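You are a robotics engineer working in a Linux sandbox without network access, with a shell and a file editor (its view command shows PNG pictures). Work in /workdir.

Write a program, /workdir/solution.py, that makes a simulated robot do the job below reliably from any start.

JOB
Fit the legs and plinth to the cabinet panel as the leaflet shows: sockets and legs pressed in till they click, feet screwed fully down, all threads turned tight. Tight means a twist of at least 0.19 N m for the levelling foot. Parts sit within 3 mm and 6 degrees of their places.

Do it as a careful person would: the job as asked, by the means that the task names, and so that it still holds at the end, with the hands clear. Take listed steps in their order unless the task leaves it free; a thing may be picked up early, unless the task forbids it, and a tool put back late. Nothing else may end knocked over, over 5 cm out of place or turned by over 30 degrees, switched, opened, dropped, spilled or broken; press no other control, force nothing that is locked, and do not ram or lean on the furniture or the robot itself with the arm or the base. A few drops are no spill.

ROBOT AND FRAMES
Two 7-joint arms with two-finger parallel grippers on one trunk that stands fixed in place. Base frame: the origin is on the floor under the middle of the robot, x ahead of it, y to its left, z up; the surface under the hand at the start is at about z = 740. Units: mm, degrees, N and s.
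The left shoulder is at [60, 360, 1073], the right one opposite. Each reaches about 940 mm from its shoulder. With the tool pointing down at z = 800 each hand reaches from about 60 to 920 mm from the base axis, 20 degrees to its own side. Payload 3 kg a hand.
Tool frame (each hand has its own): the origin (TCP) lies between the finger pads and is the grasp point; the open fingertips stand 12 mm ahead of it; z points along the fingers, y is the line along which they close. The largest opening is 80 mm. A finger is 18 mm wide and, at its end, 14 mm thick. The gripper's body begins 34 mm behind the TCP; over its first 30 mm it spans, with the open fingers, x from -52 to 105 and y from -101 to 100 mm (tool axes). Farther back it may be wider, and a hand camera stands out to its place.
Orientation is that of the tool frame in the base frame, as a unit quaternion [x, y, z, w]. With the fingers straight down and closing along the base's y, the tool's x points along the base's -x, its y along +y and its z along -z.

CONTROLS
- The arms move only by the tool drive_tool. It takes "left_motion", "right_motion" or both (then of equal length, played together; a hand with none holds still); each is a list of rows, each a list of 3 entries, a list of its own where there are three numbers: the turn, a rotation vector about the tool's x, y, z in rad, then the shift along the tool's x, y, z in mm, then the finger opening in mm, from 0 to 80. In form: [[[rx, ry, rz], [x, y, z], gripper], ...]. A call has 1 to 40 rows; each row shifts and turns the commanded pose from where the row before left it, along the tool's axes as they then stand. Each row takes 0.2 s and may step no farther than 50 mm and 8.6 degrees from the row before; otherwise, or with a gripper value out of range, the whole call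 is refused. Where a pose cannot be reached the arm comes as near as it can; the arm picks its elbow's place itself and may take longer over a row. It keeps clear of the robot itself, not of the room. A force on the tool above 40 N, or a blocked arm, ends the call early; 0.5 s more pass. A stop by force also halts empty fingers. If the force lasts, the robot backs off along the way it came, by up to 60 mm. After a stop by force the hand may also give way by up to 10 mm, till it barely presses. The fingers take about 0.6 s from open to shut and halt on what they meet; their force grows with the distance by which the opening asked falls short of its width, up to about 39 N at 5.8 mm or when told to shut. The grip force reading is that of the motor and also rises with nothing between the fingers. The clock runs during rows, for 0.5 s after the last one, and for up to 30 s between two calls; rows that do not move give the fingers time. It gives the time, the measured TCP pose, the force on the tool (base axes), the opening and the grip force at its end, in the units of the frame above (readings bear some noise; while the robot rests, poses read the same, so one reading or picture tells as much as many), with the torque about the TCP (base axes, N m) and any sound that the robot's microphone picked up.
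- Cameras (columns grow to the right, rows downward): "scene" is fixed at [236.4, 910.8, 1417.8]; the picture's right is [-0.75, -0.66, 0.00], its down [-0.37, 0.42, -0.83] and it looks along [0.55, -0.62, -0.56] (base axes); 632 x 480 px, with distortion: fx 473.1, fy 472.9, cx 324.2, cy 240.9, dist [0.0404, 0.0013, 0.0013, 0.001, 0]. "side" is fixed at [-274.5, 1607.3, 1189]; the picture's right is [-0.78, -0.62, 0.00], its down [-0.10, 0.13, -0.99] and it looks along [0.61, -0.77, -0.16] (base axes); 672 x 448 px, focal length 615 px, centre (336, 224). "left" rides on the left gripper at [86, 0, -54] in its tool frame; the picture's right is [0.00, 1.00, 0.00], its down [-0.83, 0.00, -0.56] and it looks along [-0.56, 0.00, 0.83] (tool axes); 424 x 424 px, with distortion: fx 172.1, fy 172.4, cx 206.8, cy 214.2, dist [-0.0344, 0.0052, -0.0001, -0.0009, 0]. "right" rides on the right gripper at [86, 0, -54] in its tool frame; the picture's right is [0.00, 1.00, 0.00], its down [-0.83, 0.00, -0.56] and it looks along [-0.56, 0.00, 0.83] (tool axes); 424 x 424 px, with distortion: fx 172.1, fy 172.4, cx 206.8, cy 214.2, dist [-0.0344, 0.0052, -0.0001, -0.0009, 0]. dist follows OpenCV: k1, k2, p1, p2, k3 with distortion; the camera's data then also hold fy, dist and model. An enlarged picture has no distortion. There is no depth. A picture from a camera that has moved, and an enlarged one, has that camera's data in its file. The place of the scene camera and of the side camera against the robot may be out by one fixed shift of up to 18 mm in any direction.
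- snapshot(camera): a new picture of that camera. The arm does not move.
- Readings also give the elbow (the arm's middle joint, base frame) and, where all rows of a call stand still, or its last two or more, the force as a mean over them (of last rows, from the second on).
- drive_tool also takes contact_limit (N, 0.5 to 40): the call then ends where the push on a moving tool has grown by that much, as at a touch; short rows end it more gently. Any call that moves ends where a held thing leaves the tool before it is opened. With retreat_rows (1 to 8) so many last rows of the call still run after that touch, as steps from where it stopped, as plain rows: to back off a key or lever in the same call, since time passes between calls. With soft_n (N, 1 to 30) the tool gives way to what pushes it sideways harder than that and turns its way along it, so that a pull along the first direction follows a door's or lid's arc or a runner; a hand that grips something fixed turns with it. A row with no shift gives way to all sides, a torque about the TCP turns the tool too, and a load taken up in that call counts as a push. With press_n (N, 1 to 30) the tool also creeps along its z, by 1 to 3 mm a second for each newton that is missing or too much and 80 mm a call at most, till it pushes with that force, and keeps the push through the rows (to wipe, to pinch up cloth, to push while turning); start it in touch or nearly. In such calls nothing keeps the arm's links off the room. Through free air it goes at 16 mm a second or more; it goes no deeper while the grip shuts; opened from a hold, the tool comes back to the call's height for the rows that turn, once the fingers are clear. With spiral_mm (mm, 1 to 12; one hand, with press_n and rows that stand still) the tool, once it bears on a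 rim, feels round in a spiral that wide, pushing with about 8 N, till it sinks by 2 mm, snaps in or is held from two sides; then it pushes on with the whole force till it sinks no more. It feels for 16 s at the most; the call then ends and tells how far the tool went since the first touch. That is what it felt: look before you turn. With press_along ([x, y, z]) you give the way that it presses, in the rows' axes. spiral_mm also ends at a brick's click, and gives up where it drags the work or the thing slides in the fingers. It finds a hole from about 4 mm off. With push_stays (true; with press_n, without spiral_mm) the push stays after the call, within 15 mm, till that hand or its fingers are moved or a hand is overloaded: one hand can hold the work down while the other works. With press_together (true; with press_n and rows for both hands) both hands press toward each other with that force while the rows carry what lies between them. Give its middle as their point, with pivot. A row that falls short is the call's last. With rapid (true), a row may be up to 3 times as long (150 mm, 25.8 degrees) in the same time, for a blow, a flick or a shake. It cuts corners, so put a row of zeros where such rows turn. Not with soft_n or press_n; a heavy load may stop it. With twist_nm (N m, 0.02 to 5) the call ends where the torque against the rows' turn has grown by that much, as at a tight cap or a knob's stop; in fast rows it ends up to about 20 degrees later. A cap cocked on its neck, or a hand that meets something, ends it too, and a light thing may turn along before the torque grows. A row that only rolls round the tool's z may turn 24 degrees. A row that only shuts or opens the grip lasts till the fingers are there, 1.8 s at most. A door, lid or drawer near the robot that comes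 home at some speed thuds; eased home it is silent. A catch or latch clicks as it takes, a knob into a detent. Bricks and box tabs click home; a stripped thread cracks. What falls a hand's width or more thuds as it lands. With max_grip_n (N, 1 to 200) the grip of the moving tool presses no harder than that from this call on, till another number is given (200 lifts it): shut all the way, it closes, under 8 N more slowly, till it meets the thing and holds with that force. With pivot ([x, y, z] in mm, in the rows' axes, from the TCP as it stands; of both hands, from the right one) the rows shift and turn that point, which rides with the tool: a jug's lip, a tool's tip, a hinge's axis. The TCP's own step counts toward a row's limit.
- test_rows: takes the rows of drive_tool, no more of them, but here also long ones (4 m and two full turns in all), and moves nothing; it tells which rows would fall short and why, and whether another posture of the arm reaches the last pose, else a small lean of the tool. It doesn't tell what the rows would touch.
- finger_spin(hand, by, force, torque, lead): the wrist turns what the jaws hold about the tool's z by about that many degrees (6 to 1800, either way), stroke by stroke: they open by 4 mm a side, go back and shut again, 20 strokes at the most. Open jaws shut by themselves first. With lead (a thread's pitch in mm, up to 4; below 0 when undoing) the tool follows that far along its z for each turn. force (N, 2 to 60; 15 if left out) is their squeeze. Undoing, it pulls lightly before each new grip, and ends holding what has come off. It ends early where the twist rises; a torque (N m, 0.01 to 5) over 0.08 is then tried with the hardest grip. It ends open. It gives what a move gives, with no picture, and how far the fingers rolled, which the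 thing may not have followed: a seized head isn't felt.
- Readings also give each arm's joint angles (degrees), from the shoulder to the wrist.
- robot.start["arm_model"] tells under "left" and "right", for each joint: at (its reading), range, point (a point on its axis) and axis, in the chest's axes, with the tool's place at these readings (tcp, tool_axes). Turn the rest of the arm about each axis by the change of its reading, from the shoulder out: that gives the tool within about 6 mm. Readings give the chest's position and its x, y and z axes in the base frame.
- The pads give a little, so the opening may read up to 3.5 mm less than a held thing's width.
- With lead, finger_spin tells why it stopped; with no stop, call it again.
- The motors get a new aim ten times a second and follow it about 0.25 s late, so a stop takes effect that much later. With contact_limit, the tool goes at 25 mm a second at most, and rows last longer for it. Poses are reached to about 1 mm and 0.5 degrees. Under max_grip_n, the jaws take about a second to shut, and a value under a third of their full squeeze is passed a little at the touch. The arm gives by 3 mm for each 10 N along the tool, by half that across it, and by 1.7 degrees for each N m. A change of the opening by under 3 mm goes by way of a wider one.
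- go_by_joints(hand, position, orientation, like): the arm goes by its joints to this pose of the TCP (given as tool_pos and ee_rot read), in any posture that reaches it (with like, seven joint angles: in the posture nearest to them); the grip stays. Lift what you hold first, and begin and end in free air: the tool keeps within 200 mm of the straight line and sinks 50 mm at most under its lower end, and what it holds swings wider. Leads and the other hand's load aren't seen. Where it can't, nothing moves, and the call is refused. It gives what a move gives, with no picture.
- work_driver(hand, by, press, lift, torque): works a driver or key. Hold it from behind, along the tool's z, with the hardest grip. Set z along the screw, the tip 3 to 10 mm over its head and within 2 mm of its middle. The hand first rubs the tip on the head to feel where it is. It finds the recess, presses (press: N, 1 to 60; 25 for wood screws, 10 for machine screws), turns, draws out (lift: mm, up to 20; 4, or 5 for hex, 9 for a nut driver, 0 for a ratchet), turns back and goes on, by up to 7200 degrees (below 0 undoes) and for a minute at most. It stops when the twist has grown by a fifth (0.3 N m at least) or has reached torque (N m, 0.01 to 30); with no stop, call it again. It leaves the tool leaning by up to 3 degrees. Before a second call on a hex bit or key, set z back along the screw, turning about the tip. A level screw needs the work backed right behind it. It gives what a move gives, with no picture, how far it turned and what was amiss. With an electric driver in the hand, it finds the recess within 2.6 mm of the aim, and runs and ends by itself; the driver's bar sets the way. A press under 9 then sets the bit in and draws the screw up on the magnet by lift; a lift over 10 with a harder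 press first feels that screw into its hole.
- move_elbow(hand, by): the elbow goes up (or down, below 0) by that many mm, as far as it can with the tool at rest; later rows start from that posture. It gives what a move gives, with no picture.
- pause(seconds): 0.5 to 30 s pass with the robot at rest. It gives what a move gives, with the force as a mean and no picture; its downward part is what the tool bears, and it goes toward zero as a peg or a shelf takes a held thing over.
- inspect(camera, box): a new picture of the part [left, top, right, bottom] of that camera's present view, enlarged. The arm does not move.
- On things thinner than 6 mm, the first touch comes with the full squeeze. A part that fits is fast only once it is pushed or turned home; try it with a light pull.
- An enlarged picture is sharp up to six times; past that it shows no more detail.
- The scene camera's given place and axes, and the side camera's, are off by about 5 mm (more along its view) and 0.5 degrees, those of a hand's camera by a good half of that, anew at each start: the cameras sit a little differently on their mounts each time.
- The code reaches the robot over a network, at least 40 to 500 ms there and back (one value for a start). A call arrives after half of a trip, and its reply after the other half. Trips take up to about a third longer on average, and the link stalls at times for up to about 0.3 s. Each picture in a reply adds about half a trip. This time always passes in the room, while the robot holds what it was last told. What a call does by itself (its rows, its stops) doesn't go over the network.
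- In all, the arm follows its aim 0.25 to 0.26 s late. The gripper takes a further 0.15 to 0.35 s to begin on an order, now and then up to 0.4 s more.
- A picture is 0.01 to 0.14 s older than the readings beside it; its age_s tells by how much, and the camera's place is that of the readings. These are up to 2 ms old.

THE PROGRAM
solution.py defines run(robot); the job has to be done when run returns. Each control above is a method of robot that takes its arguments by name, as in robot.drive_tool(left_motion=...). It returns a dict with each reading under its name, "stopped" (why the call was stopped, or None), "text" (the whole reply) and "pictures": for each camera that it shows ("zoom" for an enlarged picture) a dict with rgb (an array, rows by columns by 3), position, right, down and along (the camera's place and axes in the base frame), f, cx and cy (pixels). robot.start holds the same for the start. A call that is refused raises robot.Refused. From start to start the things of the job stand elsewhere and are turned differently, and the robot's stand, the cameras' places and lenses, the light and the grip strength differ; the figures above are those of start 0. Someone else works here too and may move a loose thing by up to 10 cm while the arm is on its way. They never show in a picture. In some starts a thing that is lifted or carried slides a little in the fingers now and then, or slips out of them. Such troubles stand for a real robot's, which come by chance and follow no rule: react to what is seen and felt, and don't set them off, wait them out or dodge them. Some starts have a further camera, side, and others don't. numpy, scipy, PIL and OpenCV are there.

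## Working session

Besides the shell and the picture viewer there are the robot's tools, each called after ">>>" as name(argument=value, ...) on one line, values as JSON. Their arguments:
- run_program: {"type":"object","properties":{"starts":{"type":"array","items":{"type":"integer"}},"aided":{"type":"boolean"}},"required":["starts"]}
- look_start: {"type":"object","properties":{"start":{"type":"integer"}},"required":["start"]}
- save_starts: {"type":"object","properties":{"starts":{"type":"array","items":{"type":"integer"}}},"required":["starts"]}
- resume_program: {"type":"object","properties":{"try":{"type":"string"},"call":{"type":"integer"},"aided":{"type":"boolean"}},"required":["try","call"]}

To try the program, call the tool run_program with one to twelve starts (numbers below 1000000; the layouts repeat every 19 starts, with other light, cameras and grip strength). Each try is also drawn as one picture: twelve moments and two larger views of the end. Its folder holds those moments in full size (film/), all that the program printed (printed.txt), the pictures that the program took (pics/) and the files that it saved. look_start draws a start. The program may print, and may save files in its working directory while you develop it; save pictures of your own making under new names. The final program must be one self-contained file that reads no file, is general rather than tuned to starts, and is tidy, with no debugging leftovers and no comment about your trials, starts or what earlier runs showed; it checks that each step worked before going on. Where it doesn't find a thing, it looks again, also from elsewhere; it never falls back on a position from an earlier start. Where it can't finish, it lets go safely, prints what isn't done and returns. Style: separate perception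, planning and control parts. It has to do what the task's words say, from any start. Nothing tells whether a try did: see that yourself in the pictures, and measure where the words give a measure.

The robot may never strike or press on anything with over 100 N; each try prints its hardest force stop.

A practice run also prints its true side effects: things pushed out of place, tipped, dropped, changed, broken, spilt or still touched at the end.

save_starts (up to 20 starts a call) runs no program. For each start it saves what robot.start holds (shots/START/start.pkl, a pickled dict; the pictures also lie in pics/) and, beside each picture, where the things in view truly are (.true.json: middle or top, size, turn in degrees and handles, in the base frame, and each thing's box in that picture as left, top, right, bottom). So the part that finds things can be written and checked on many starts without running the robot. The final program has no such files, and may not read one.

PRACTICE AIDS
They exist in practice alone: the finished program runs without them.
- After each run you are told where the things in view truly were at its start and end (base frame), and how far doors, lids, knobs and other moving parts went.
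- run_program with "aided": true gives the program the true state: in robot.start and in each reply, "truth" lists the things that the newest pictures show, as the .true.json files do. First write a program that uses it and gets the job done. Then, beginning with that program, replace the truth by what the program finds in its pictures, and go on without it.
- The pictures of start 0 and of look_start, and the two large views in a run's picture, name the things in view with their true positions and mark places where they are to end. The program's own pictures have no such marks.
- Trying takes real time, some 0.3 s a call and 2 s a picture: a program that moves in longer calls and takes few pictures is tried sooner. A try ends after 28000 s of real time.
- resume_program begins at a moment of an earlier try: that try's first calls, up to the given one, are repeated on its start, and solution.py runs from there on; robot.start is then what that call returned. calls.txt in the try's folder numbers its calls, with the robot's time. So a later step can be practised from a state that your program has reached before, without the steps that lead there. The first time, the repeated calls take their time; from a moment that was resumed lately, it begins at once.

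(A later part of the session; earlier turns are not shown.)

```bash
cd /workdir && wc -l dev/src/*.py dev/hooks.py solution.py && ls runs | tail -30
```

```text
   277 dev/src/a_base.py
   473 dev/src/b_perc.py
   522 dev/src/c_plan.py
   128 dev/src/d_ctrl.py
   585 dev/src/e_job.py
   120 dev/hooks.py
  2108 solution.py
  4213 total
019_start105
019_start106
019_start107
019_start108
019_start109
019_start110
019_start111
019_start9
020_start0
020_start13
020_start16
020_start18
020_start2
020_start3
020_start5
020_start8
021_start13
022_start13
023_start0
023_start1
023_start103
023_start107
023_start111
023_start112
023_start113
023_start114
023_start115
023_start116
023_start117
023_start9
```

```bash
cd /workdir && cat dev/src/a_base.py dev/src/d_ctrl.py
```

```text
"""Fit sockets, legs, clips, levelling feet and the plinth to the cabinet panel.

Lengths are in mm, angles in degrees, forces in N; places are in the robot's base frame.
"""
import functools
import itertools
from dataclasses import dataclass

import cv2
import numpy as np
from scipy import optimize, special
from scipy.spatial.transform import Rotation

UP = np.array([0.0, 0.0, 1.0])


class Failure(Exception):
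    """A step that could not be done."""


# ======================================================================================
# Geometry
# ======================================================================================

def wrap(angle, period=360.0):
    return (angle + period / 2) % period - period / 2


def heading(yaw):
    return np.array([np.cos(np.radians(yaw)), np.sin(np.radians(yaw)), 0.0])


def bearing(vector):
    return float(np.degrees(np.arctan2(vector[1], vector[0])))


def turn(vector):
    """Rotation matrix of a rotation vector given in degrees."""
    return Rotation.from_rotvec(np.asarray(vector, float), degrees=True).as_matrix()


def swing(start, end):
    """The least rotation vector, in degrees, that takes one direction into the other."""
    axis = np.cross(start, end)
    size = np.linalg.norm(axis)
    return axis / max(size, 1e-9) * np.degrees(np.arctan2(size, np.dot(start, end)))


def apart(a, b):
    """Horizontal distance of two points."""
    return float(np.hypot(a[0] - b[0], a[1] - b[1]))


class Pose:
    """A rigid frame: origin p, axes in the columns of R."""

    def __init__(self, p=(0, 0, 0), R=None):
        self.p = np.array(p, float)
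        self.R = np.eye(3) if R is None else np.array(R, float)

    @staticmethod
    def level(p, yaw=0.0):
        return Pose(p, turn(UP * yaw))

    def __mul__(self, other):
        return Pose(self(other.p), self.R @ other.R)

    def __call__(self, points):
        return np.asarray(points, float) @ self.R.T + self.p

    def inverse(self):
        return Pose(-self.R.T @ self.p, self.R.T)

    def shifted(self, shift):
        return Pose(self.p + shift, self.R)

    def raised(self, height):
        return self.shifted(UP * height)

    def turned(self, vector):
        return Pose(self.p, turn(vector) @ self.R)

    def angle_to(self, other):
        return float(np.degrees(Rotation.from_matrix(self.R.T @ other.R).magnitude()))

    @property
    def yaw(self):
        return bearing(self.R[:, 0])

    @property
    def tilt(self):
        return float(np.degrees(np.arccos(np.clip(self.R[2, 2], -1, 1))))


class Box:
    def __init__(self, low, high):
        self.low, self.high = np.array(low, float), np.array(high, float)

    def shifted(self, shift):
        return Box(self.low + shift, self.high + shift)

    def distance(self, points):
        gap = np.maximum(self.low - points, points - self.high)
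        return np.linalg.norm(np.maximum(gap, 0), axis=-1) + np.minimum(gap.max(-1), 0)

    def hides(self, points, eye):
        way = eye - points
        way = np.where(abs(way) < 1e-9, 1e-9, way)
        a, b = (self.low + 0.1 - points) / way, (self.high - 0.1 - points) / way
        return np.maximum(np.minimum(a, b).max(1), 0) < np.minimum(np.maximum(a, b).min(1), 1)

    def edges(self, eye):
        corners = list(itertools.product(*zip(self.low, self.high)))
        return [np.array([a, b]) for a, b in itertools.combinations(corners, 2)
                if np.count_nonzero(np.subtract(a, b)) == 1]

    def surface(self, step):
        axes = [np.linspace(a, b, int(np.ceil((b - a) / step)) + 1) for a, b in zip(self.low, self.high)]
        points = np.stack(np.meshgrid(*axes), -1).reshape(-1, 3)
        return points[self.distance(points) > -1e-6]


class Cylinder:
    def __init__(self, radius, bottom, top, xy=(0, 0)):
        self.radius, self.bottom, self.top = radius, bottom, top
        self.centre = np.array([*xy, 0], float)

    def shifted(self, shift):
        return Cylinder(self.radius, self.bottom + shift[2], self.top + shift[2], (self.centre + shift)[:2])

    def distance(self, points):
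        q = points - self.centre
        gap = np.stack([np.hypot(q[..., 0], q[..., 1]) - self.radius,
                        np.maximum(self.bottom - q[..., 2], q[..., 2] - self.top)], -1)
        return np.linalg.norm(np.maximum(gap, 0), axis=-1) + np.minimum(gap.max(-1), 0)

    def hides(self, points, eye):
        q, way = points - self.centre, eye - points
        a = (way[:, :2] ** 2).sum(1) + 1e-9
        b = (q[:, :2] * way[:, :2]).sum(1)
        root = b * b - a * ((q[:, :2] ** 2).sum(1) - (self.radius - 0.2) ** 2)
        half = np.sqrt(np.maximum(root, 0))
        rise = np.where(abs(way[:, 2]) < 1e-9, 1e-9, way[:, 2])
        low, high = (self.bottom + 0.1 - q[:, 2]) / rise, (self.top - 0.1 - q[:, 2]) / rise
        enter = np.maximum(np.maximum((-b - half) / a, np.minimum(low, high)), 0)
        leave = np.minimum(np.minimum((-b + half) / a, np.maximum(low, high)), 1)
        return (root > 0) & (enter < leave)

    def edges(self, eye):
        lines = [circle(self.radius, z) + self.centre for z in (self.bottom, self.top)]
        way = eye - self.centre
        if np.hypot(way[0], way[1]) > self.radius * 1.3:
            spread = np.degrees(np.arccos(self.radius / np.hypot(way[0], way[1])))
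            for side in (-1, 1):
                flank = self.centre + self.radius * heading(bearing(way) + side * spread)
                lines.append(np.array([flank + UP * self.bottom, flank + UP * self.top]))
        return lines

    def surface(self, step):
        heights = np.linspace(self.bottom, self.top, int(np.ceil((self.top - self.bottom) / step)) + 1)
        count = int(np.ceil(2 * np.pi * self.radius / step)) + 3
        return np.vstack([circle(self.radius, z, count) for z in heights]) + self.centre


def circle(radius, z, count=48):
    angles = np.linspace(0, 2 * np.pi, count + 1)
    return np.stack([radius * np.cos(angles), radius * np.sin(angles), np.full(count + 1, float(z))], 1)


def rectangle(x, y, z):
    return np.array([[-x, -y, z], [x, -y, z], [x, y, z], [-x, y, z], [-x, -y, z]], float)


def block(x, y, bottom, top):
    return Box((-x, -y, bottom), (x, y, top))


class Shape:
    """A part as solids and further edge lines, with the origin in the middle of its top.

    Pegs are out of sight while the part is in a rack, in the hand or in its place; whole includes them.
    """

    def __init__(self, name, solids, lines=(), period=0.0, pegs=()):
        self.name, self.solids, self.lines, self.period = name, solids, list(lines), period
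        self.whole = Shape(name, solids + pegs, lines, period) if pegs else self
        self.points = np.vstack([solid.surface(15) for solid in solids] + self.lines)
        self.radius = float(np.hypot(self.points[:, 0], self.points[:, 1]).max())

    def distance(self, points):
        return np.min([solid.distance(points) for solid in self.solids], 0)

    def hides(self, points, eye):
        hidden = np.zeros(len(points), bool)
        for solid in self.solids:
            hidden |= solid.hides(points, eye)
        return hidden

    def surface(self, step):
        return np.vstack([solid.surface(step) for solid in self.solids])

    def outline(self, eye, step):
        """Points and directions along the edges that can be seen from eye."""
        points, tangents = [], []
        for line in self.lines + [edge for solid in self.solids for edge in solid.edges(eye)]:
            pieces = np.diff(line, axis=0)
            lengths = np.linalg.norm(pieces, axis=1)
            ends = np.cumsum(lengths)
            count = max(1, int(ends[-1] / step))
            along = (np.arange(count) + 0.5) * ends[-1] / count
            piece = np.searchsorted(ends, along)
            direction = pieces[piece] / lengths[piece, None]
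            points.append(line[piece + 1] - direction * (ends[piece] - along)[:, None])
            tangents.append(direction)
        points, tangents = np.vstack(points), np.vstack(tangents)
        seen = ~self.hides(points, eye)
        return points[seen], tangents[seen]


# ======================================================================================
# The kit
# ======================================================================================

TABLE = 740.0
PANEL_THICKNESS = 18.0
PEG_SPACING = 16.0
STATIONS = np.array([[-105.0, -80, 0], [105, -80, 0], [-105, 62, 0], [105, 62, 0]])
HOLES = np.array([station + [side * PEG_SPACING, 0, 0] for station in STATIONS for side in (-1, 1)])

PANEL = Shape("panel", [block(150, 120, -PANEL_THICKNESS, 0)], period=360)
HOLE = Shape("hole", [], [circle(5.05, 0)])
HOLE_PAIR = Shape("hole pair", [], [circle(5.25, 0) + [side * PEG_SPACING, 0, 0] for side in (-1, 1)], period=180)
SOCKET = Shape("socket", [block(17, 17, -25, 0), block(26.5, 26.5, -29.5, -25.2)], [rectangle(12.8, 12.8, 0)],
               period=90, pegs=[Cylinder(4.8, -41, -29.5, (side * PEG_SPACING, 0)) for side in (-1, 1)])
LEG = Shape("leg", [Cylinder(10.8, -30, -3), Cylinder(16, -103, -30.5)], [circle(8.3, 0)],
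            pegs=[block(11, 11, -123, -103)])
CLIP = Shape("clip", [Cylinder(20.3, -18, 0), Box((20, -1.8, -18), (34.6, 1.8, 0)),
                      Box((34.6, -9.5, -18), (36.5, 9.5, 0))], [circle(17.2, 0)], period=360)
FOOT = Shape("foot", [Cylinder(26.3, -10.5, 0), Cylinder(15.5, -44, -10.5)])
BRACKETS = [Box((x - 12.2, 6, -114), (x + 12.2, 12, -89)) for x in (-105, 105)]
PLINTH = Shape("plinth", [block(150, 6, -140, 0)] + BRACKETS, period=360)
PLINTH_OFFSET = 105.0
CLIP_REACH = 36.5
KIT = {SOCKET: 4, LEG: 4, CLIP: 2, FOOT: 4, PLINTH: 1}


@dataclass(frozen=True)
class Spec:
    """How a part is handled.

    Heights (lying: as it is laid out; seated: over the panel) are those of its top. The grasp that fits it is
    depth below the top, where it is width wide; pinches are other (depth, width) by which it can be moved.
    rests: (tilt at which it lies on the table, least and greatest tilt from which it comes to lie so).
    """
    length: float
    lying: float
    seated: float
    depth: float
    width: float
    opening: float
    hover: float
    pinches: tuple = ()
    rests: tuple = ((0, 0, 1),)


SPECS = {
    SOCKET: Spec(length=41, lying=48, seated=30.2, depth=4, width=33, opening=56, hover=70,
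                 pinches=((7, 33), (27.3, 53)), rests=((0, 0, 4), (25, 4, 40), (112, 88, 125), (180, 170, 180))),
    LEG: Spec(length=123, lying=128, seated=133, depth=12, width=21, opening=44, hover=75,
              pinches=((45, 32), (66, 32), (90, 32)), rests=((0, 0, 1), (90, 85, 95))),
    CLIP: Spec(length=18, lying=18, seated=48, depth=0, width=40.5, opening=60, hover=50,
               pinches=((9, 40.5),), rests=((0, 0, 30), (90, 88, 92))),
    FOOT: Spec(length=44, lying=44, seated=149.5, depth=6, width=53, opening=74, hover=50,
               pinches=((6, 53), (30, 31)), rests=((0, 0, 10), (72, 55, 100), (180, 170, 180))),
    PLINTH: Spec(length=140, lying=146, seated=140, depth=16, width=11.5, opening=50, hover=30),
}

# ======================================================================================
# Control
# ======================================================================================

class Blocked(Failure):
    """The arm met something, or fell short, where it should have moved freely."""


class Slipped(Failure):
    """The load has left the fingers."""


class Arm:
    """One arm. Rows are steps from the commanded pose, so that pose (aim) is tracked here."""

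    def __init__(self, robot, side):
        self.robot, self.side = robot, side
        self.reach = Reach(robot.start, side)
        self.mount = Pose()
        self.load = self.grasp = None
        self.heard = ""
        self.read(robot.start)
        self.aim, self.opening = self.pose, 80.0
        self.lens = self.look()
        self.lens_place = self.pose.inverse() * self.lens.given

    def read(self, reply):
        value = lambda name: reply[f"{self.side}_{name}"]
        self.pose = Pose(value("tool_pos"), Rotation.from_quat(value("ee_rot")).as_matrix())
        self.force = np.array(reply.get(f"{self.side}_mean force", value("force")), float)
        self.width, self.elbow = value("width"), np.array(value("elbow"), float)
        self.heard += " ".join(line for line in reply["text"].split("\n") if line.startswith("heard"))
        return reply["stopped"]

    def look(self, points=None):
        """A picture of the hand's camera; with points, one enlarged to show them."""
        if points is None:
            picture = self.call("snapshot", camera=self.side)["pictures"][self.side]
        else:
            pixels = self.lens.project(points, self.pose * self.lens_place * self.mount)
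            size = self.lens.light.shape[0]
            span = np.clip(np.ptp(pixels, axis=0).max() + 12, 72, size)
            corner = np.clip((pixels.min(0) + pixels.max(0) - span) / 2, 0, size - span)
            box = [int(round(edge)) for edge in (*corner, *(corner + span))]
            picture = self.call("inspect", camera=self.side, box=box)["pictures"]["zoom"]
        return View(picture, self.pose, self.width, self.mount)

    def call(self, control, **arguments):
        try:
            return getattr(self.robot, control)(**arguments)
        except self.robot.Refused as refusal:
            raise Blocked(f"{control} was refused: {refusal}") from refusal

    def drive(self, poses, **limits):
        """Play one row for each pose; gives the reason of a stop, or None."""
        for first in range(0, len(poses), 40):
            rows, last = [], self.aim
            for pose in poses[first:first + 40]:
                step = last.inverse() * pose
                rows.append([Rotation.from_matrix(step.R).as_rotvec().tolist(), step.p.tolist(), float(self.opening)])
                last = pose
            stopped = self.read(self.call("drive_tool", **{f"{self.side}_motion": rows}, **limits))
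            self.aim = last
            if self.load and self.width < self.grasp.width - 8:
                name, self.aim, self.load = self.load.shape.name, self.pose, None
                raise Slipped(f"the {name} slipped out of the fingers")
            if stopped:
                return stopped
        return None

    def move(self, *waypoints, step=40.0, rest=1, **limits):
        """Go through the waypoints without meeting anything."""
        poses, last = [], self.aim
        for waypoint in waypoints:
            if np.linalg.norm(waypoint.p - last.p) > 0.01 or waypoint.angle_to(last) > 0.01:
                poses += self.reach.between(last, waypoint, step, 8.0) + [waypoint] * rest
            last = waypoint
        stopped = self.drive(poses or [last], **limits)
        if stopped or np.linalg.norm(self.pose.p - last.p) > 8 or self.pose.angle_to(last) > 3:
            self.aim = self.pose
            raise Blocked(f"the {self.side} arm did not get through")

    def settle(self, goal, gain):
        """A short move that also draws the tracked aim toward the measured pose."""
        self.move(goal, step=10)
        off = Rotation.from_matrix(self.pose.R @ self.aim.R.T).as_rotvec(degrees=True)
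        self.aim = self.aim.shifted((self.pose.p - self.aim.p) * gain).turned(off * gain)

    def home_in(self, goal, tolerance):
        for _ in range(3):
            self.settle(goal, 0.6)
            if np.linalg.norm(self.pose.p - goal.p) < tolerance:
                return

    def close_in(self, goal, heights):
        for height, gain in zip(heights, (0.5, 0.5, 0.35, 0.25)):
            self.settle(goal.raised(height), gain)

    def feel(self, goal, limit, step=1.5):
        """Go straight toward goal till something pushes back by limit; gives the way that is left."""
        start = self.aim
        way = goal.p - start.p
        if self.drive(self.reach.between(start, goal, step, 2.0), contact_limit=limit):
            self.aim = Pose(start.p + way * ((self.pose.p - start.p) @ way) / (way @ way), goal.R)
        return float((goal.p - self.pose.p) @ way / np.linalg.norm(way))

    def grip(self, opening):
        self.opening = opening
        self.drive([self.aim] * 2)

    def press(self, force):
        """Push down step by step, yielding sideways, till the push reaches force or something clicks."""
        floor = self.pose.p[2] - 12 - force / 1.5
        while "snap" not in self.heard and self.force[2] < force and self.aim.p[2] > floor:
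            step = np.clip((force + 2 - self.force[2]) / 3, 1.0, 2.5)
            self.drive([self.aim.shifted(self.force * [0.12, 0.12, 0] - UP * step)] * 3)

    def relax(self):
        self.move(Pose(self.pose.p, self.aim.R))

    def screw(self, angle, torque, lead):
        """Turn what the fingers hold; gives whether the twist rose to torque."""
        reply = self.call("finger_spin", hand=self.side, by=angle, force=20, torque=torque, lead=lead)
        self.read(reply)
        self.aim, self.opening, self.load = self.pose, min(80.0, self.width), None
        return "rose to the torque" in reply["text"]
```

```bash
cd /workdir && cat dev/src/c_plan.py
```

```text
# ======================================================================================
# Planning
# ======================================================================================

FINGERS_DOWN = np.diag([-1.0, 1.0, -1.0])
FINGERTIP = 12.1
WORK_X, WORK_Y = 690.0, 200.0
CAMERA_PLACE = np.array([86.0, 0.0, -54.0])
HAND_SHAPE = Shape("hand", [Box((-52, -101, -110), (45, 101, -34)), Box((45, -28, -90), (106, 28, -34)),
                            Cylinder(88, -175, -110), Cylinder(60, -260, -175)])
LEG_SPACE = Shape("leg space", [Cylinder(33, -150, 5)])
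HAND = HAND_SHAPE.surface(12)
HAND_PROFILE = cv2.convexHull(HAND[:, [0, 2]].astype(np.float32))[:, 0]
GRASP_ROOM, CARRY_ROOM, TRAVEL_ROOM = 7.0, 18.0, 22.0
NEARLY_UPRIGHT = 35.0


def tool_pose(position, yaw, lean=(0, 0, 0)):
    """Fingers down and the camera behind the heading yaw, then leant by a level rotation vector."""
    return Pose(position, turn(lean) @ turn(UP * yaw) @ FINGERS_DOWN)


def attitude(tool):
    """The yaw and the lean that tool_pose takes to give this pose."""
    lean = swing(-UP, tool.R[:, 2])
    return bearing(-(turn(-lean) @ tool.R)[:, 0]), lean


def leaning(yaw, angle):
    """The lean that points the fingertips toward the heading yaw."""
    return heading(yaw - 90) * angle


def viewpoint(reach, target, yaw, height, lean=0.0):
    """A tool pose whose camera, height above the target, has it well clear of the fingers."""
    camera = target + UP * height - heading(yaw) * height * np.tan(np.radians(20 + lean))
    for _ in range(3):
        yaw, lean = bearing(target - camera), np.degrees(np.arctan2(apart(target, camera), height)) - 20
        tool = tool_pose((0, 0, 0), yaw, leaning(yaw, lean))
        tool = reach.pulled_in(tool.shifted(camera - tool(CAMERA_PLACE)))
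        camera = tool(CAMERA_PLACE)
    return tool


class Reach:
    """What one arm can reach: its wrist stays within an arm's length and within its range of roll."""

    LENGTH, WRIST_BACK, WRIST_ASIDE = 716.0, 207.0, 88.0

    def __init__(self, start, side):
        model = start["arm_model"][side]
        self.shoulder = np.array(start["chest position"]) + np.array(model["point"][0]) @ np.array(start["chest axes"])
        low, high = model["range"][6]
        self.roll_middle = (low + high) / 2 * (1 if side == "left" else -1)
        self.roll_range = (high - low) / 2

    def wrist(self, tool):
        along = tool.R[:, 2]
        point = tool.p - along * self.WRIST_BACK
        inward = self.shoulder - point
        inward -= along * (inward @ along)
        return point + inward / np.linalg.norm(inward) * self.WRIST_ASIDE

    def slack(self, tool):
        return self.LENGTH - np.linalg.norm(self.wrist(tool) - self.shoulder)

    def roll(self, tool):
        """The wrist's roll, from the middle of its range."""
        return wrap(attitude(tool)[0] - bearing(tool.p - self.shoulder) - self.roll_middle)

    def allows(self, tool, slack=0.0):
        return self.slack(tool) >= slack and abs(self.roll(tool)) < self.roll_range - 20

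    def pulled_in(self, tool):
        """The nearest pose at the same height that is within the arm's length."""
        inward = heading(bearing(self.shoulder - tool.p))
        for _ in range(20):
            if self.slack(tool) >= 0:
                break
            tool = tool.shifted(inward * (0.5 - self.slack(tool)))
        return tool

    def between(self, start, end, step, angle_step):
        """Poses from start (left out) to end, with the wrist rolling the way that its range allows."""
        (yaw0, lean0), (yaw1, lean1) = attitude(start), attitude(end)
        expected = self.roll(end) - self.roll(start) + wrap(bearing(end.p - self.shoulder) - bearing(start.p - self.shoulder))
        change = wrap(yaw1 - yaw0)
        if abs(change) > 25:
            change += 360 * round((expected - change) / 360)
        angle = np.hypot(change, np.linalg.norm(lean1 - lean0)) * 1.05
        count = int(max(1, np.ceil(np.linalg.norm(end.p - start.p) / step), np.ceil(angle / angle_step)))
        return [tool_pose(start.p + (end.p - start.p) * t, yaw0 + change * t, lean0 + (lean1 - lean0) * t)
                for t in np.arange(1, count + 1) / count]


@dataclass(eq=False)
class Thing:
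    shape: Shape
    pose: Pose

    def distance(self, points):
        return self.shape.whole.distance(self.pose.inverse()(points))

    @property
    def points(self):
        return self.pose(self.shape.whole.points)

    @property
    def middle(self):
        return self.pose(-UP * SPECS[self.shape].length / 2)


class Bench:
    """What is known of the table: the panel, the parts on it, the loose parts and the racks."""

    def __init__(self):
        self.panel = None
        self.fitted = {}
        self.loose = []
        self.racks = []

    @property
    def table(self):
        return self.panel.p[2] - PANEL_THICKNESS if self.panel else TABLE

    def seat(self, shape, station):
        """Where a part belongs; a clip's head and the plinth's brackets face each other."""
        height = UP * SPECS[shape].seated
        if shape is PLINTH:
            return self.panel * Pose.level(height + [0, PLINTH_OFFSET, 0], 180)
        return self.panel * Pose.level(STATIONS[station] + height, 90 if shape is CLIP else 0)

    def on_panel(self, point):
        return PANEL.distance(self.panel.inverse()(point) * [1, 1, 0] - UP) < 0

    def floor(self, points):
        """The height of the table or the panel under each point."""
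        inside = (abs(self.panel.inverse()(points)[..., :2]) < PANEL.solids[0].high[:2] - 2).all(-1)
        return self.table + inside * PANEL_THICKNESS

    def lacking(self, held):
        """The parts of the kit that are neither fitted, nor held, nor known to lie somewhere."""
        known = [shape for shape, _ in self.fitted] + [thing.shape for thing in self.loose + held]
        return [shape for shape, count in KIT.items() for _ in range(count - known.count(shape))]

    def assembly(self):
        return [Thing(PANEL, self.panel)] + [Thing(shape, self.panel * place) for (shape, _), place in self.fitted.items()]

    def assembly_shape(self):
        """The panel with its parts and its empty holes as one shape."""
        solids, lines = list(PANEL.solids), []
        for (shape, _), place in self.fitted.items():
            if shape in (SOCKET, LEG, FOOT):
                solids += [solid.shifted(place.p) for solid in shape.solids]
        for station, centre in enumerate(STATIONS):
            if (SOCKET, station) not in self.fitted:
                lines += [line + centre for line in HOLE_PAIR.lines]
        return Shape("panel", solids, lines, 360)

    def mark_fitted(self, shape, station):
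        self.fitted[shape, station] = self.panel.inverse() * self.seat(shape, station)

    def finished(self):
        """The space that the legs will take up."""
        return [Thing(LEG_SPACE, self.seat(FOOT, station)) for station in range(len(STATIONS))]

    def fixtures(self):
        return self.racks + (self.assembly() if self.panel else [])

    def obstacles(self, *without):
        return [thing for thing in self.loose + self.fixtures() if thing not in without]

    def add(self, shape, pose):
        """Note a loose part; one that stands is made level, and hidden pegs follow the rack or socket they are in."""
        if shape is CLIP and pose.tilt > 90:
            pose = pose * Pose(-UP * SPECS[CLIP].length, turn([180, 0, 0]))
        thing = Thing(shape, pose)
        if pose.tilt < 3:
            middle, yaw = thing.middle, pose.yaw
            tip = pose(-UP * (SPECS[shape].length - 4))
            holder = next((other for other in self.fixtures() if other.distance(tip) < 0), None)
            if holder and shape is LEG:
                yaw = holder.pose.yaw
            elif holder in self.racks and shape is SOCKET:
                yaw = holder.pose.yaw + 90 + wrap(yaw - holder.pose.yaw, 90)
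            thing.pose = Pose.level(middle + UP * SPECS[shape].length / 2, yaw)
        self.loose.append(thing)


def row_of(things, shape):
    """A level frame along the row in which the parts of this shape stand, and the row's half length."""
    points = np.array([thing.pose.p for thing in things if thing.shape is shape])
    ends = max(itertools.combinations(points, 2), key=lambda pair: apart(*pair))
    return Pose.level((ends[0] + ends[1]) / 2, wrap(bearing(ends[1] - ends[0]), 180)), apart(*ends) / 2


def racks_under(things, table):
    """The racks of the sockets and the legs, and the plinth's stand."""
    (sockets, socket_span), (legs, leg_span) = row_of(things, SOCKET), row_of(things, LEG)
    racks = [(sockets, socket_span + 34, 32, 18), (legs, leg_span + 27, 22, 25)]
    racks += [(thing.pose, 77, 32, 26) for thing in things if thing.shape is PLINTH]
    return [Thing(Shape("rack", [block(x, y, -height, 0)]), Pose((*pose.p[:2], table + height), pose.R))
            for pose, x, y, height in racks]


@functools.cache
def finger_points(opening):
    half = opening / 2
    finger = np.vstack([Box((-9, half, -12), (9, half + 14, 12)).surface(6),
                        Box((-12, half, -34), (12, half + 26, -14)).surface(8)])
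    return np.vstack([finger, finger * [1, -1, 1]])


def arm_points(reach, tool):
    """Points on the hand, the wrist and the forearm."""
    wrist = reach.wrist(tool)
    along = (reach.shoulder - wrist) / np.linalg.norm(reach.shoulder - wrist)
    girth = np.array([np.cross(along, UP) * a - UP * b for a, b in ((0, 65), (50, 45), (-50, 45), (68, 0), (-68, 0))])
    return np.vstack([tool(HAND), *(wrist + along * s + girth for s in range(-30, 240, 15))])


def clearance(points, things, table, cap):
    """How far the points stay from the things and the table, up to cap."""
    nearest = min(cap, points[:, 2].min() - table)
    for thing in things:
        close = points[points[:, 2] < thing.points[:, 2].max() + max(nearest, 0) + 1]
        if len(close):
            nearest = min(nearest, thing.distance(close).min())
    return nearest


def plan_route(reach, start, goal, opening, load, things, table):
    """Waypoints up, across and down. An empty hand keeps one height; a load is kept as low as the way allows."""
    room, descent = (CARRY_ROOM, 25.0) if load else (TRAVEL_ROOM, 0.0)
    poses = [start] + reach.between(start, goal, 30, 8)
    heights = []
    for pose in poses:
        points = np.vstack([arm_points(reach, pose), pose(finger_points(round(opening)))]
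                           + ([pose(load.points)] if load else []))
        lift = table + room - points[:, 2].min()
        while (gap := clearance(points + UP * lift, things, table, room)) < room - 1:
            lift += max(room - gap, 4)
        heights.append(pose.p[2] + lift)
    heights[0], heights[-1] = max(heights[0], start.p[2]), max(heights[-1], goal.p[2])
    index = np.arange(len(poses))
    heights = (np.array(heights) - descent * abs(index[:, None] - index)).max(1)
    route = [reach.pulled_in(pose.raised(height - pose.p[2])) for pose, height in zip(poses, heights)]
    return (route if load else [route[0], route[-1]]) + [goal]


def between_pads(shape, place):
    """Where the closing pads bring a part that lay at place in the tool frame."""
    across = bearing(place.R[1])
    if shape in (SOCKET, PLINTH):
        across -= wrap(across, 90)
    place = Pose(R=turn(swing(place.R @ heading(across), (0, 1, 0)))) * place
    return place.shifted([0, -place.p[1], 0])


class Grasp:
    """A way to take a thing. It can then be let go in the attitude release, and comes to rest at the tilt rest."""

    def __init__(self, thing, tool, width=None, opening=None, final=False):
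        spec, place = SPECS[thing.shape], tool.inverse() * thing.pose
        self.thing, self.tool, self.final = thing, tool, final
        self.width, self.opening = width or spec.width, opening or spec.opening
        self.load = Thing(thing.shape, between_pads(thing.shape, place))
        self.overhang = max(0.0, -place(thing.shape.points)[:, 2].min())
        self.release, self.rest = tool * self.load.pose, 0.0

    def moved(self, pose):
        """The same grasp on the thing at another pose."""
        tool = pose * self.thing.pose.inverse() * self.tool
        return Grasp(Thing(self.thing.shape, pose), tool, self.width, self.opening, self.final)

    def back(self, gap):
        """The tool drawn back along its axis till the TCP is gap from the thing."""
        return self.tool.shifted(-self.tool.R[:, 2] * (self.overhang + gap))

    def in_reach(self, reach, slack=0.0):
        return reach.allows(self.tool, slack) and reach.allows(self.back(48), -2)

    def room(self, reach, things, table):
        """How far the hand stays from the things on its way in; the fingers may come 5 mm nearer."""
        tools = (self.tool, self.back(17), self.back(48))
        fingers = np.vstack([tool(finger_points(self.opening)) for tool in tools])
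        arm = np.vstack([arm_points(reach, tool) for tool in tools[::2]])
        return min(clearance(fingers, things, table, 15) + 5, clearance(arm, things, table, 20))


def upright_grasps(reach, thing, final):
    """Groups of grasps from the thing's top, the least leant first; a final grasp is one that can also fit it."""
    shape, pose = thing.shape, thing.pose
    point, tilt = pose(-UP * SPECS[shape].depth), swing(UP, pose.R[:, 2])
    outward, facing = bearing(point - reach.shoulder), pose.turned(-tilt).yaw
    if shape is FOOT:
        yaws = [outward + offset for offset in range(0, 360, 15)]
    elif shape is CLIP:
        yaws = [facing + side + offset for offset in (0, -20, 20, -40, 40) for side in ((0,) if final else (0, 180))]
    else:
        yaws = [facing + offset for offset in range(0, 360, 90 if shape is LEG else 180)]
    for angle in (0, 1.5, 3, 4.5) if shape in (SOCKET, LEG) else (0,):
        yield [Grasp(thing, tool_pose(point, yaw, tilt).turned(leaning(outward, angle)), final=final) for yaw in yaws]
    if not final:
        for angle, short in [(angle, 0) for angle in range(5, 45, 6)] + [(42, 4), (48, 4), (48, 8)]:
            tools = [tool_pose(point, yaw, leaning(yaw, sign * angle)) for yaw in yaws for sign in (-1, 1)]
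            yield [Grasp(thing, tool.shifted(-tool.R[:, 2] * short)) for tool in tools]


def depth_below(profile, leans):
    """How far points (tool x and z) reach below the TCP at each lean about the closing line."""
    return (profile @ [np.sin(np.radians(leans)), np.cos(np.radians(leans))]).max(0)


def plan_release(grasp):
    """Choose the attitude, as near upright as the table allows the hand, in which to let go; gives its cost."""
    load, tilts = grasp.load, np.arange(-180, 180)
    leans = wrap(np.degrees(np.arctan2(-load.pose.R[0, 2], -load.pose.R[2, 2])) + tilts)
    floor = depth_below(load.points[:, [0, 2]], leans)
    tips = depth_below(np.array([[-9, FINGERTIP], [9, FINGERTIP]]), leans)
    free = (abs(leans) < 65) & (depth_below(HAND_PROFILE, leans) < floor - GRASP_ROOM - 1) & (tips < floor - 3)
    for rest, least, most in SPECS[load.shape].rests:
        costs = np.where(free & (abs(tilts) >= least) & (abs(tilts) <= most),
                         10 * rest + 2 * abs(abs(tilts) - rest) + abs(leans) / 2, np.inf)
        if costs.min() < np.inf:
            yaw = attitude(grasp.tool)[0]
            grasp.release = tool_pose((0, 0, 0), yaw, leaning(yaw, leans[costs.argmin()])) * load.pose
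            grasp.rest = rest
            return costs.min()
    return np.inf


def righting_grasps(thing, table, rolls=(0, -12, 12, -22, 22)):
    """Groups of grasps on a thing that has toppled; those that turn it farthest toward upright come first."""
    shape, pose = thing.shape, thing.pose
    if shape is SOCKET:
        yaws = [bearing(axis) + side for axis in pose.R.T[:2] if abs(axis[2]) < 0.72 for side in (-90, 90)]
    elif 20 < pose.tilt < 160:
        yaws = [bearing(pose.R[:, 2]) + side for side in (0, 180)]
    else:
        yaws, rolls = range(0, 360, 20), (0,)
    rated = []
    for yaw, lean, roll in itertools.product(yaws, range(-60, 61, 5), rolls):
        pointing = tool_pose((0, 0, 0), yaw, leaning(yaw, lean) + leaning(yaw + 90, roll))
        for (depth, width), short in itertools.product(SPECS[shape].pinches, (0, 4, 8)):
            tool = pointing.shifted(pose(-UP * depth) - pointing.R[:, 2] * short)
            if (HAND @ tool.R[2]).min() + tool.p[2] < table + GRASP_ROOM:
                continue
            grasp = Grasp(thing, tool, width, width + 20)
            shut = np.vstack([finger_points(width + 3), rectangle(50, 0, -32), circle(10, -32, 4)])
            if grasp.load.distance(shut).min() > 0 and thing.distance(tool(finger_points(grasp.opening))).min() > 2:
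                twist = (tool * grasp.load.pose).angle_to(pose)
                off_middle = abs(depth - SPECS[shape].length / 2)
                cost = plan_release(grasp) + abs(lean) / 2 + abs(roll) + 2 * twist + 2 * short + off_middle / 2
                rated += [(cost // 8, grasp)] if cost < np.inf else []
    rated.sort(key=lambda entry: entry[0])
    return [[grasp for _, grasp in group] for _, group in itertools.groupby(rated, lambda entry: entry[0])]


def grasp_groups(reach, thing, table, final):
    if final:
        return upright_grasps(reach, thing, True) if thing.pose.tilt < NEARLY_UPRIGHT else []
    return upright_grasps(reach, thing, False) if thing.pose.tilt < 1 else righting_grasps(thing, table)


def free_grasps(reach, groups, things, table):
    """Of each group, the grasp within reach that has the most room and turns the wrist least."""
    for group in groups:
        rated = []
        for grasp in group:
            room = grasp.room(reach, things, table) if grasp.in_reach(reach) else 0
            if room > GRASP_ROOM:
                skew = abs(wrap(grasp.load.pose.yaw, 180)) if grasp.thing.shape is CLIP else 0
                rated.append((room - abs(reach.roll(grasp.tool) + reach.roll_middle) / 30 - skew / 5, grasp))
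        if rated:
            yield max(rated, key=lambda entry: entry[0])[1]


def plan_grasp(reach, thing, things, table, final=True):
    return next(free_grasps(reach, grasp_groups(reach, thing, table, final), things, table), None)


def tool_for(reach, seat, load):
    """The tool pose that puts the load on its seat, turned as its symmetry and the wrist allow best."""
    period = {SOCKET: 180, LEG: 90, FOOT: 15}.get(load.shape, 360)
    options = [seat * Pose.level((0, 0, 0), yaw) * load.pose.inverse() for yaw in range(0, 360, period)]
    options = [tool for tool in options if reach.allows(tool, -1)]
    return min(options, key=lambda tool: tool.angle_to(tool_pose(tool.p, 0)), default=None)


def on_table(shape, pose, spot):
    """The pose shifted so that the part stands on the table with its middle over the spot."""
    thing = Thing(shape, pose)
    return pose.shifted(spot - [*thing.middle[:2], thing.points[:, 2].min()])


def free_spots(bench, things, near_y, near_x):
    """Points on the table that are clear of the things, the roomiest and handiest first."""
    rack_y = max(rack.pose.p[1] for rack in bench.racks)
    spots = np.array([(x, y, bench.table) for x in np.arange(near_x, WORK_X + 100, 20)
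                      for y in np.arange(-330, rack_y + 280, 20)])
    room = np.min([thing.distance(spots + UP * 5) for thing in things], 0)
    cost = -np.minimum(room, 115) + abs(spots[:, 0] - near_x - 50) / 5 + abs(spots[:, 1] - near_y) / 50
    return [spots[index] for index in np.argsort(cost) if room[index] > 50]


def plan_spot(carrier, grasp, reaches, bench, reserved):
    """A pose on the table, off the reserved space, at which to let go so that the next grasp has room."""
    shape, table, fetcher = grasp.thing.shape, bench.table, reaches[0]
    things = bench.obstacles(grasp.thing)
    later = things + bench.finished() * (shape in (CLIP, FOOT))
    carried = Grasp(Thing(shape, grasp.release), grasp.release * grasp.load.pose.inverse(), grasp.width, grasp.opening)
    tilt = swing(UP, grasp.release.R[:, 2])
    resting = on_table(shape, grasp.release.turned(tilt * (grasp.rest / max(grasp.release.tilt, 1e-6) - 1)), UP * table)
    toppled = grasp.rest > NEARLY_UPRIGHT
    onward = [option for group in (righting_grasps(Thing(shape, resting), table, (0,)) if toppled else [])
              for option in group if option.rest < grasp.rest][:24]
    for spot in free_spots(bench, things + list(reserved), grasp.tool.p[1], WORK_X - (50 if grasp.rest else 100)):
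        if not toppled and not fetcher.allows(tool_pose(spot + UP * SPECS[shape].length, 0), 12):
            continue
        for yaw in (0, 30, -30, 60, -60, 90, -90, 120, -120, 150, -150, 180):
            placing = carried.moved(on_table(shape, grasp.release.turned(UP * yaw), spot))
            if not (placing.in_reach(carrier, 5) and carrier.allows(placing.tool.raised(60))
                    and placing.room(carrier, things, -np.inf) > 14):
                continue
            left = Thing(shape, on_table(shape, resting.turned(UP * yaw), spot))
            if toppled:
                options = [option.moved(left.pose) for option in onward]
                if any(option.in_reach(reach, 12) and option.room(reach, things, -np.inf) > 16
                       for option in options for reach in reaches):
                    return placing.thing.pose
            elif plan_grasp(fetcher, left, later, table):
                return placing.thing.pose
    return None


def plan_relay(reaches, thing, bench, reserved):
    """(reach, grasp, pose to let go at) that brings the thing nearest to where the first arm can fit it, or None."""
    things, plans = bench.obstacles(thing), []
    for reach, final in ((reaches[0], True), (reaches[1], False), (reaches[0], False)):
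        groups = grasp_groups(reach, thing, bench.table, final)
        for grasp in itertools.islice(free_grasps(reach, groups, things, bench.table), 3):
            if final:
                grasp.release = grasp.release.turned(-swing(UP, grasp.release.R[:, 2]))
            placed = plan_spot(reach, grasp, reaches, bench, reserved)
            if placed:
                plans.append((reach, grasp, placed))
                break
        if plans and plans[-1][1].rest == 0:
            break
    return min(plans, key=lambda plan: plan[1].rest, default=None)


def in_the_way(reaches, thing, bench):
    """The fewest loose things that have to go before a hand can take this one, or None if that does not help."""
    others, best = [other for other in bench.loose if other is not thing and apart(other.pose.p, thing.pose.p) < 400], None
    for reach in reaches:
        groups = grasp_groups(reach, thing, bench.table, False)
        for grasp in free_grasps(reach, groups, bench.fixtures(), bench.table):
            blockers = [other for other in others if grasp.room(reach, [other], bench.table) <= GRASP_ROOM]
            best = blockers if best is None or len(blockers) < len(best) else best
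    return best


def shut_in(reaches, bench):
    """The loose clips and feet that no hand could take, in any order, once the legs stand."""
    stuck = [thing for thing in bench.loose if thing.shape in (CLIP, FOOT)]
    fixed = bench.fixtures() + bench.finished()
    for thing in sorted(stuck, key=lambda thing: thing.pose.p[0]) * 2:
        others = [other for other in stuck if other is not thing]
        if thing in stuck and any(plan_grasp(reach, thing, fixed + others, bench.table, False) for reach in reaches[::-1]):
            stuck = others
    return stuck


def panel_path(start, end, pivot_x):
    """Panel poses: slide to the place where it is turned, turn, slide on."""
    spot = np.array([pivot_x, end.p[1], start.p[2]])
    change = wrap(end.yaw - start.yaw)
    stops = [(start.p, 0.0), (spot, 0.0), (spot, change), (end.p, change)]
    poses = []
    for (p0, yaw0), (p1, yaw1) in zip(stops, stops[1:]):
        count = int(max(np.ceil(apart(p0, p1) / 8), np.ceil(abs(yaw1 - yaw0) / 3)))
        poses += [Pose.level(p0 + (p1 - p0) * t, start.yaw + yaw0 + (yaw1 - yaw0) * t)
                  for t in np.arange(1, count + 1) / max(count, 1)]
    return poses


def work_pose(bench):
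    """Where the left hand reaches all four legs upright and the right hand the plinth's edge."""
    rack_edge = min(rack.pose.p[1] - 32 for rack in bench.racks if rack.pose.p[1] > bench.panel.p[1])
    return Pose.level((WORK_X, min(WORK_Y, rack_edge - np.hypot(150, 120) - 10), bench.panel.p[2]), 180)


@dataclass
class Drag:
    station: int
    handle: Pose
    pivot_x: float
    path: list
    blockers: list


def plan_drag(reach, bench, stations):
    """How to pull the panel to its work pose by a socket, with the fewest loose parts in the way."""
    height = SPECS[SOCKET].seated - SPECS[SOCKET].depth
    goal, rim, best = work_pose(bench), PANEL.surface(9), None
    for pivot_x in np.linspace(goal.p[0], bench.panel.p[0] + 30, 7):
        path = panel_path(bench.panel, goal, pivot_x)
        swept = np.vstack([pose(rim[rim[:, 2] == -9]) for pose in path])
        gaps = [thing.distance(swept).min() for thing in bench.loose]
        blockers = [thing for thing, gap in zip(bench.loose, gaps) if gap < 9]
        for station, yaw in itertools.product(stations, (0, 180)):
            handle = tool_pose(STATIONS[station] + UP * height, yaw)
            if all(reach.allows(pose * handle, 8) for pose in path):
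                roll = max(abs(reach.roll(pose * handle)) for pose in path)
                cost = 100 * len(blockers) - min([gap for gap in gaps if gap >= 9] + [25]) + roll / 20
                if best is None or cost < best[0]:
                    best = cost, Drag(station, handle, pivot_x, path, blockers)
```

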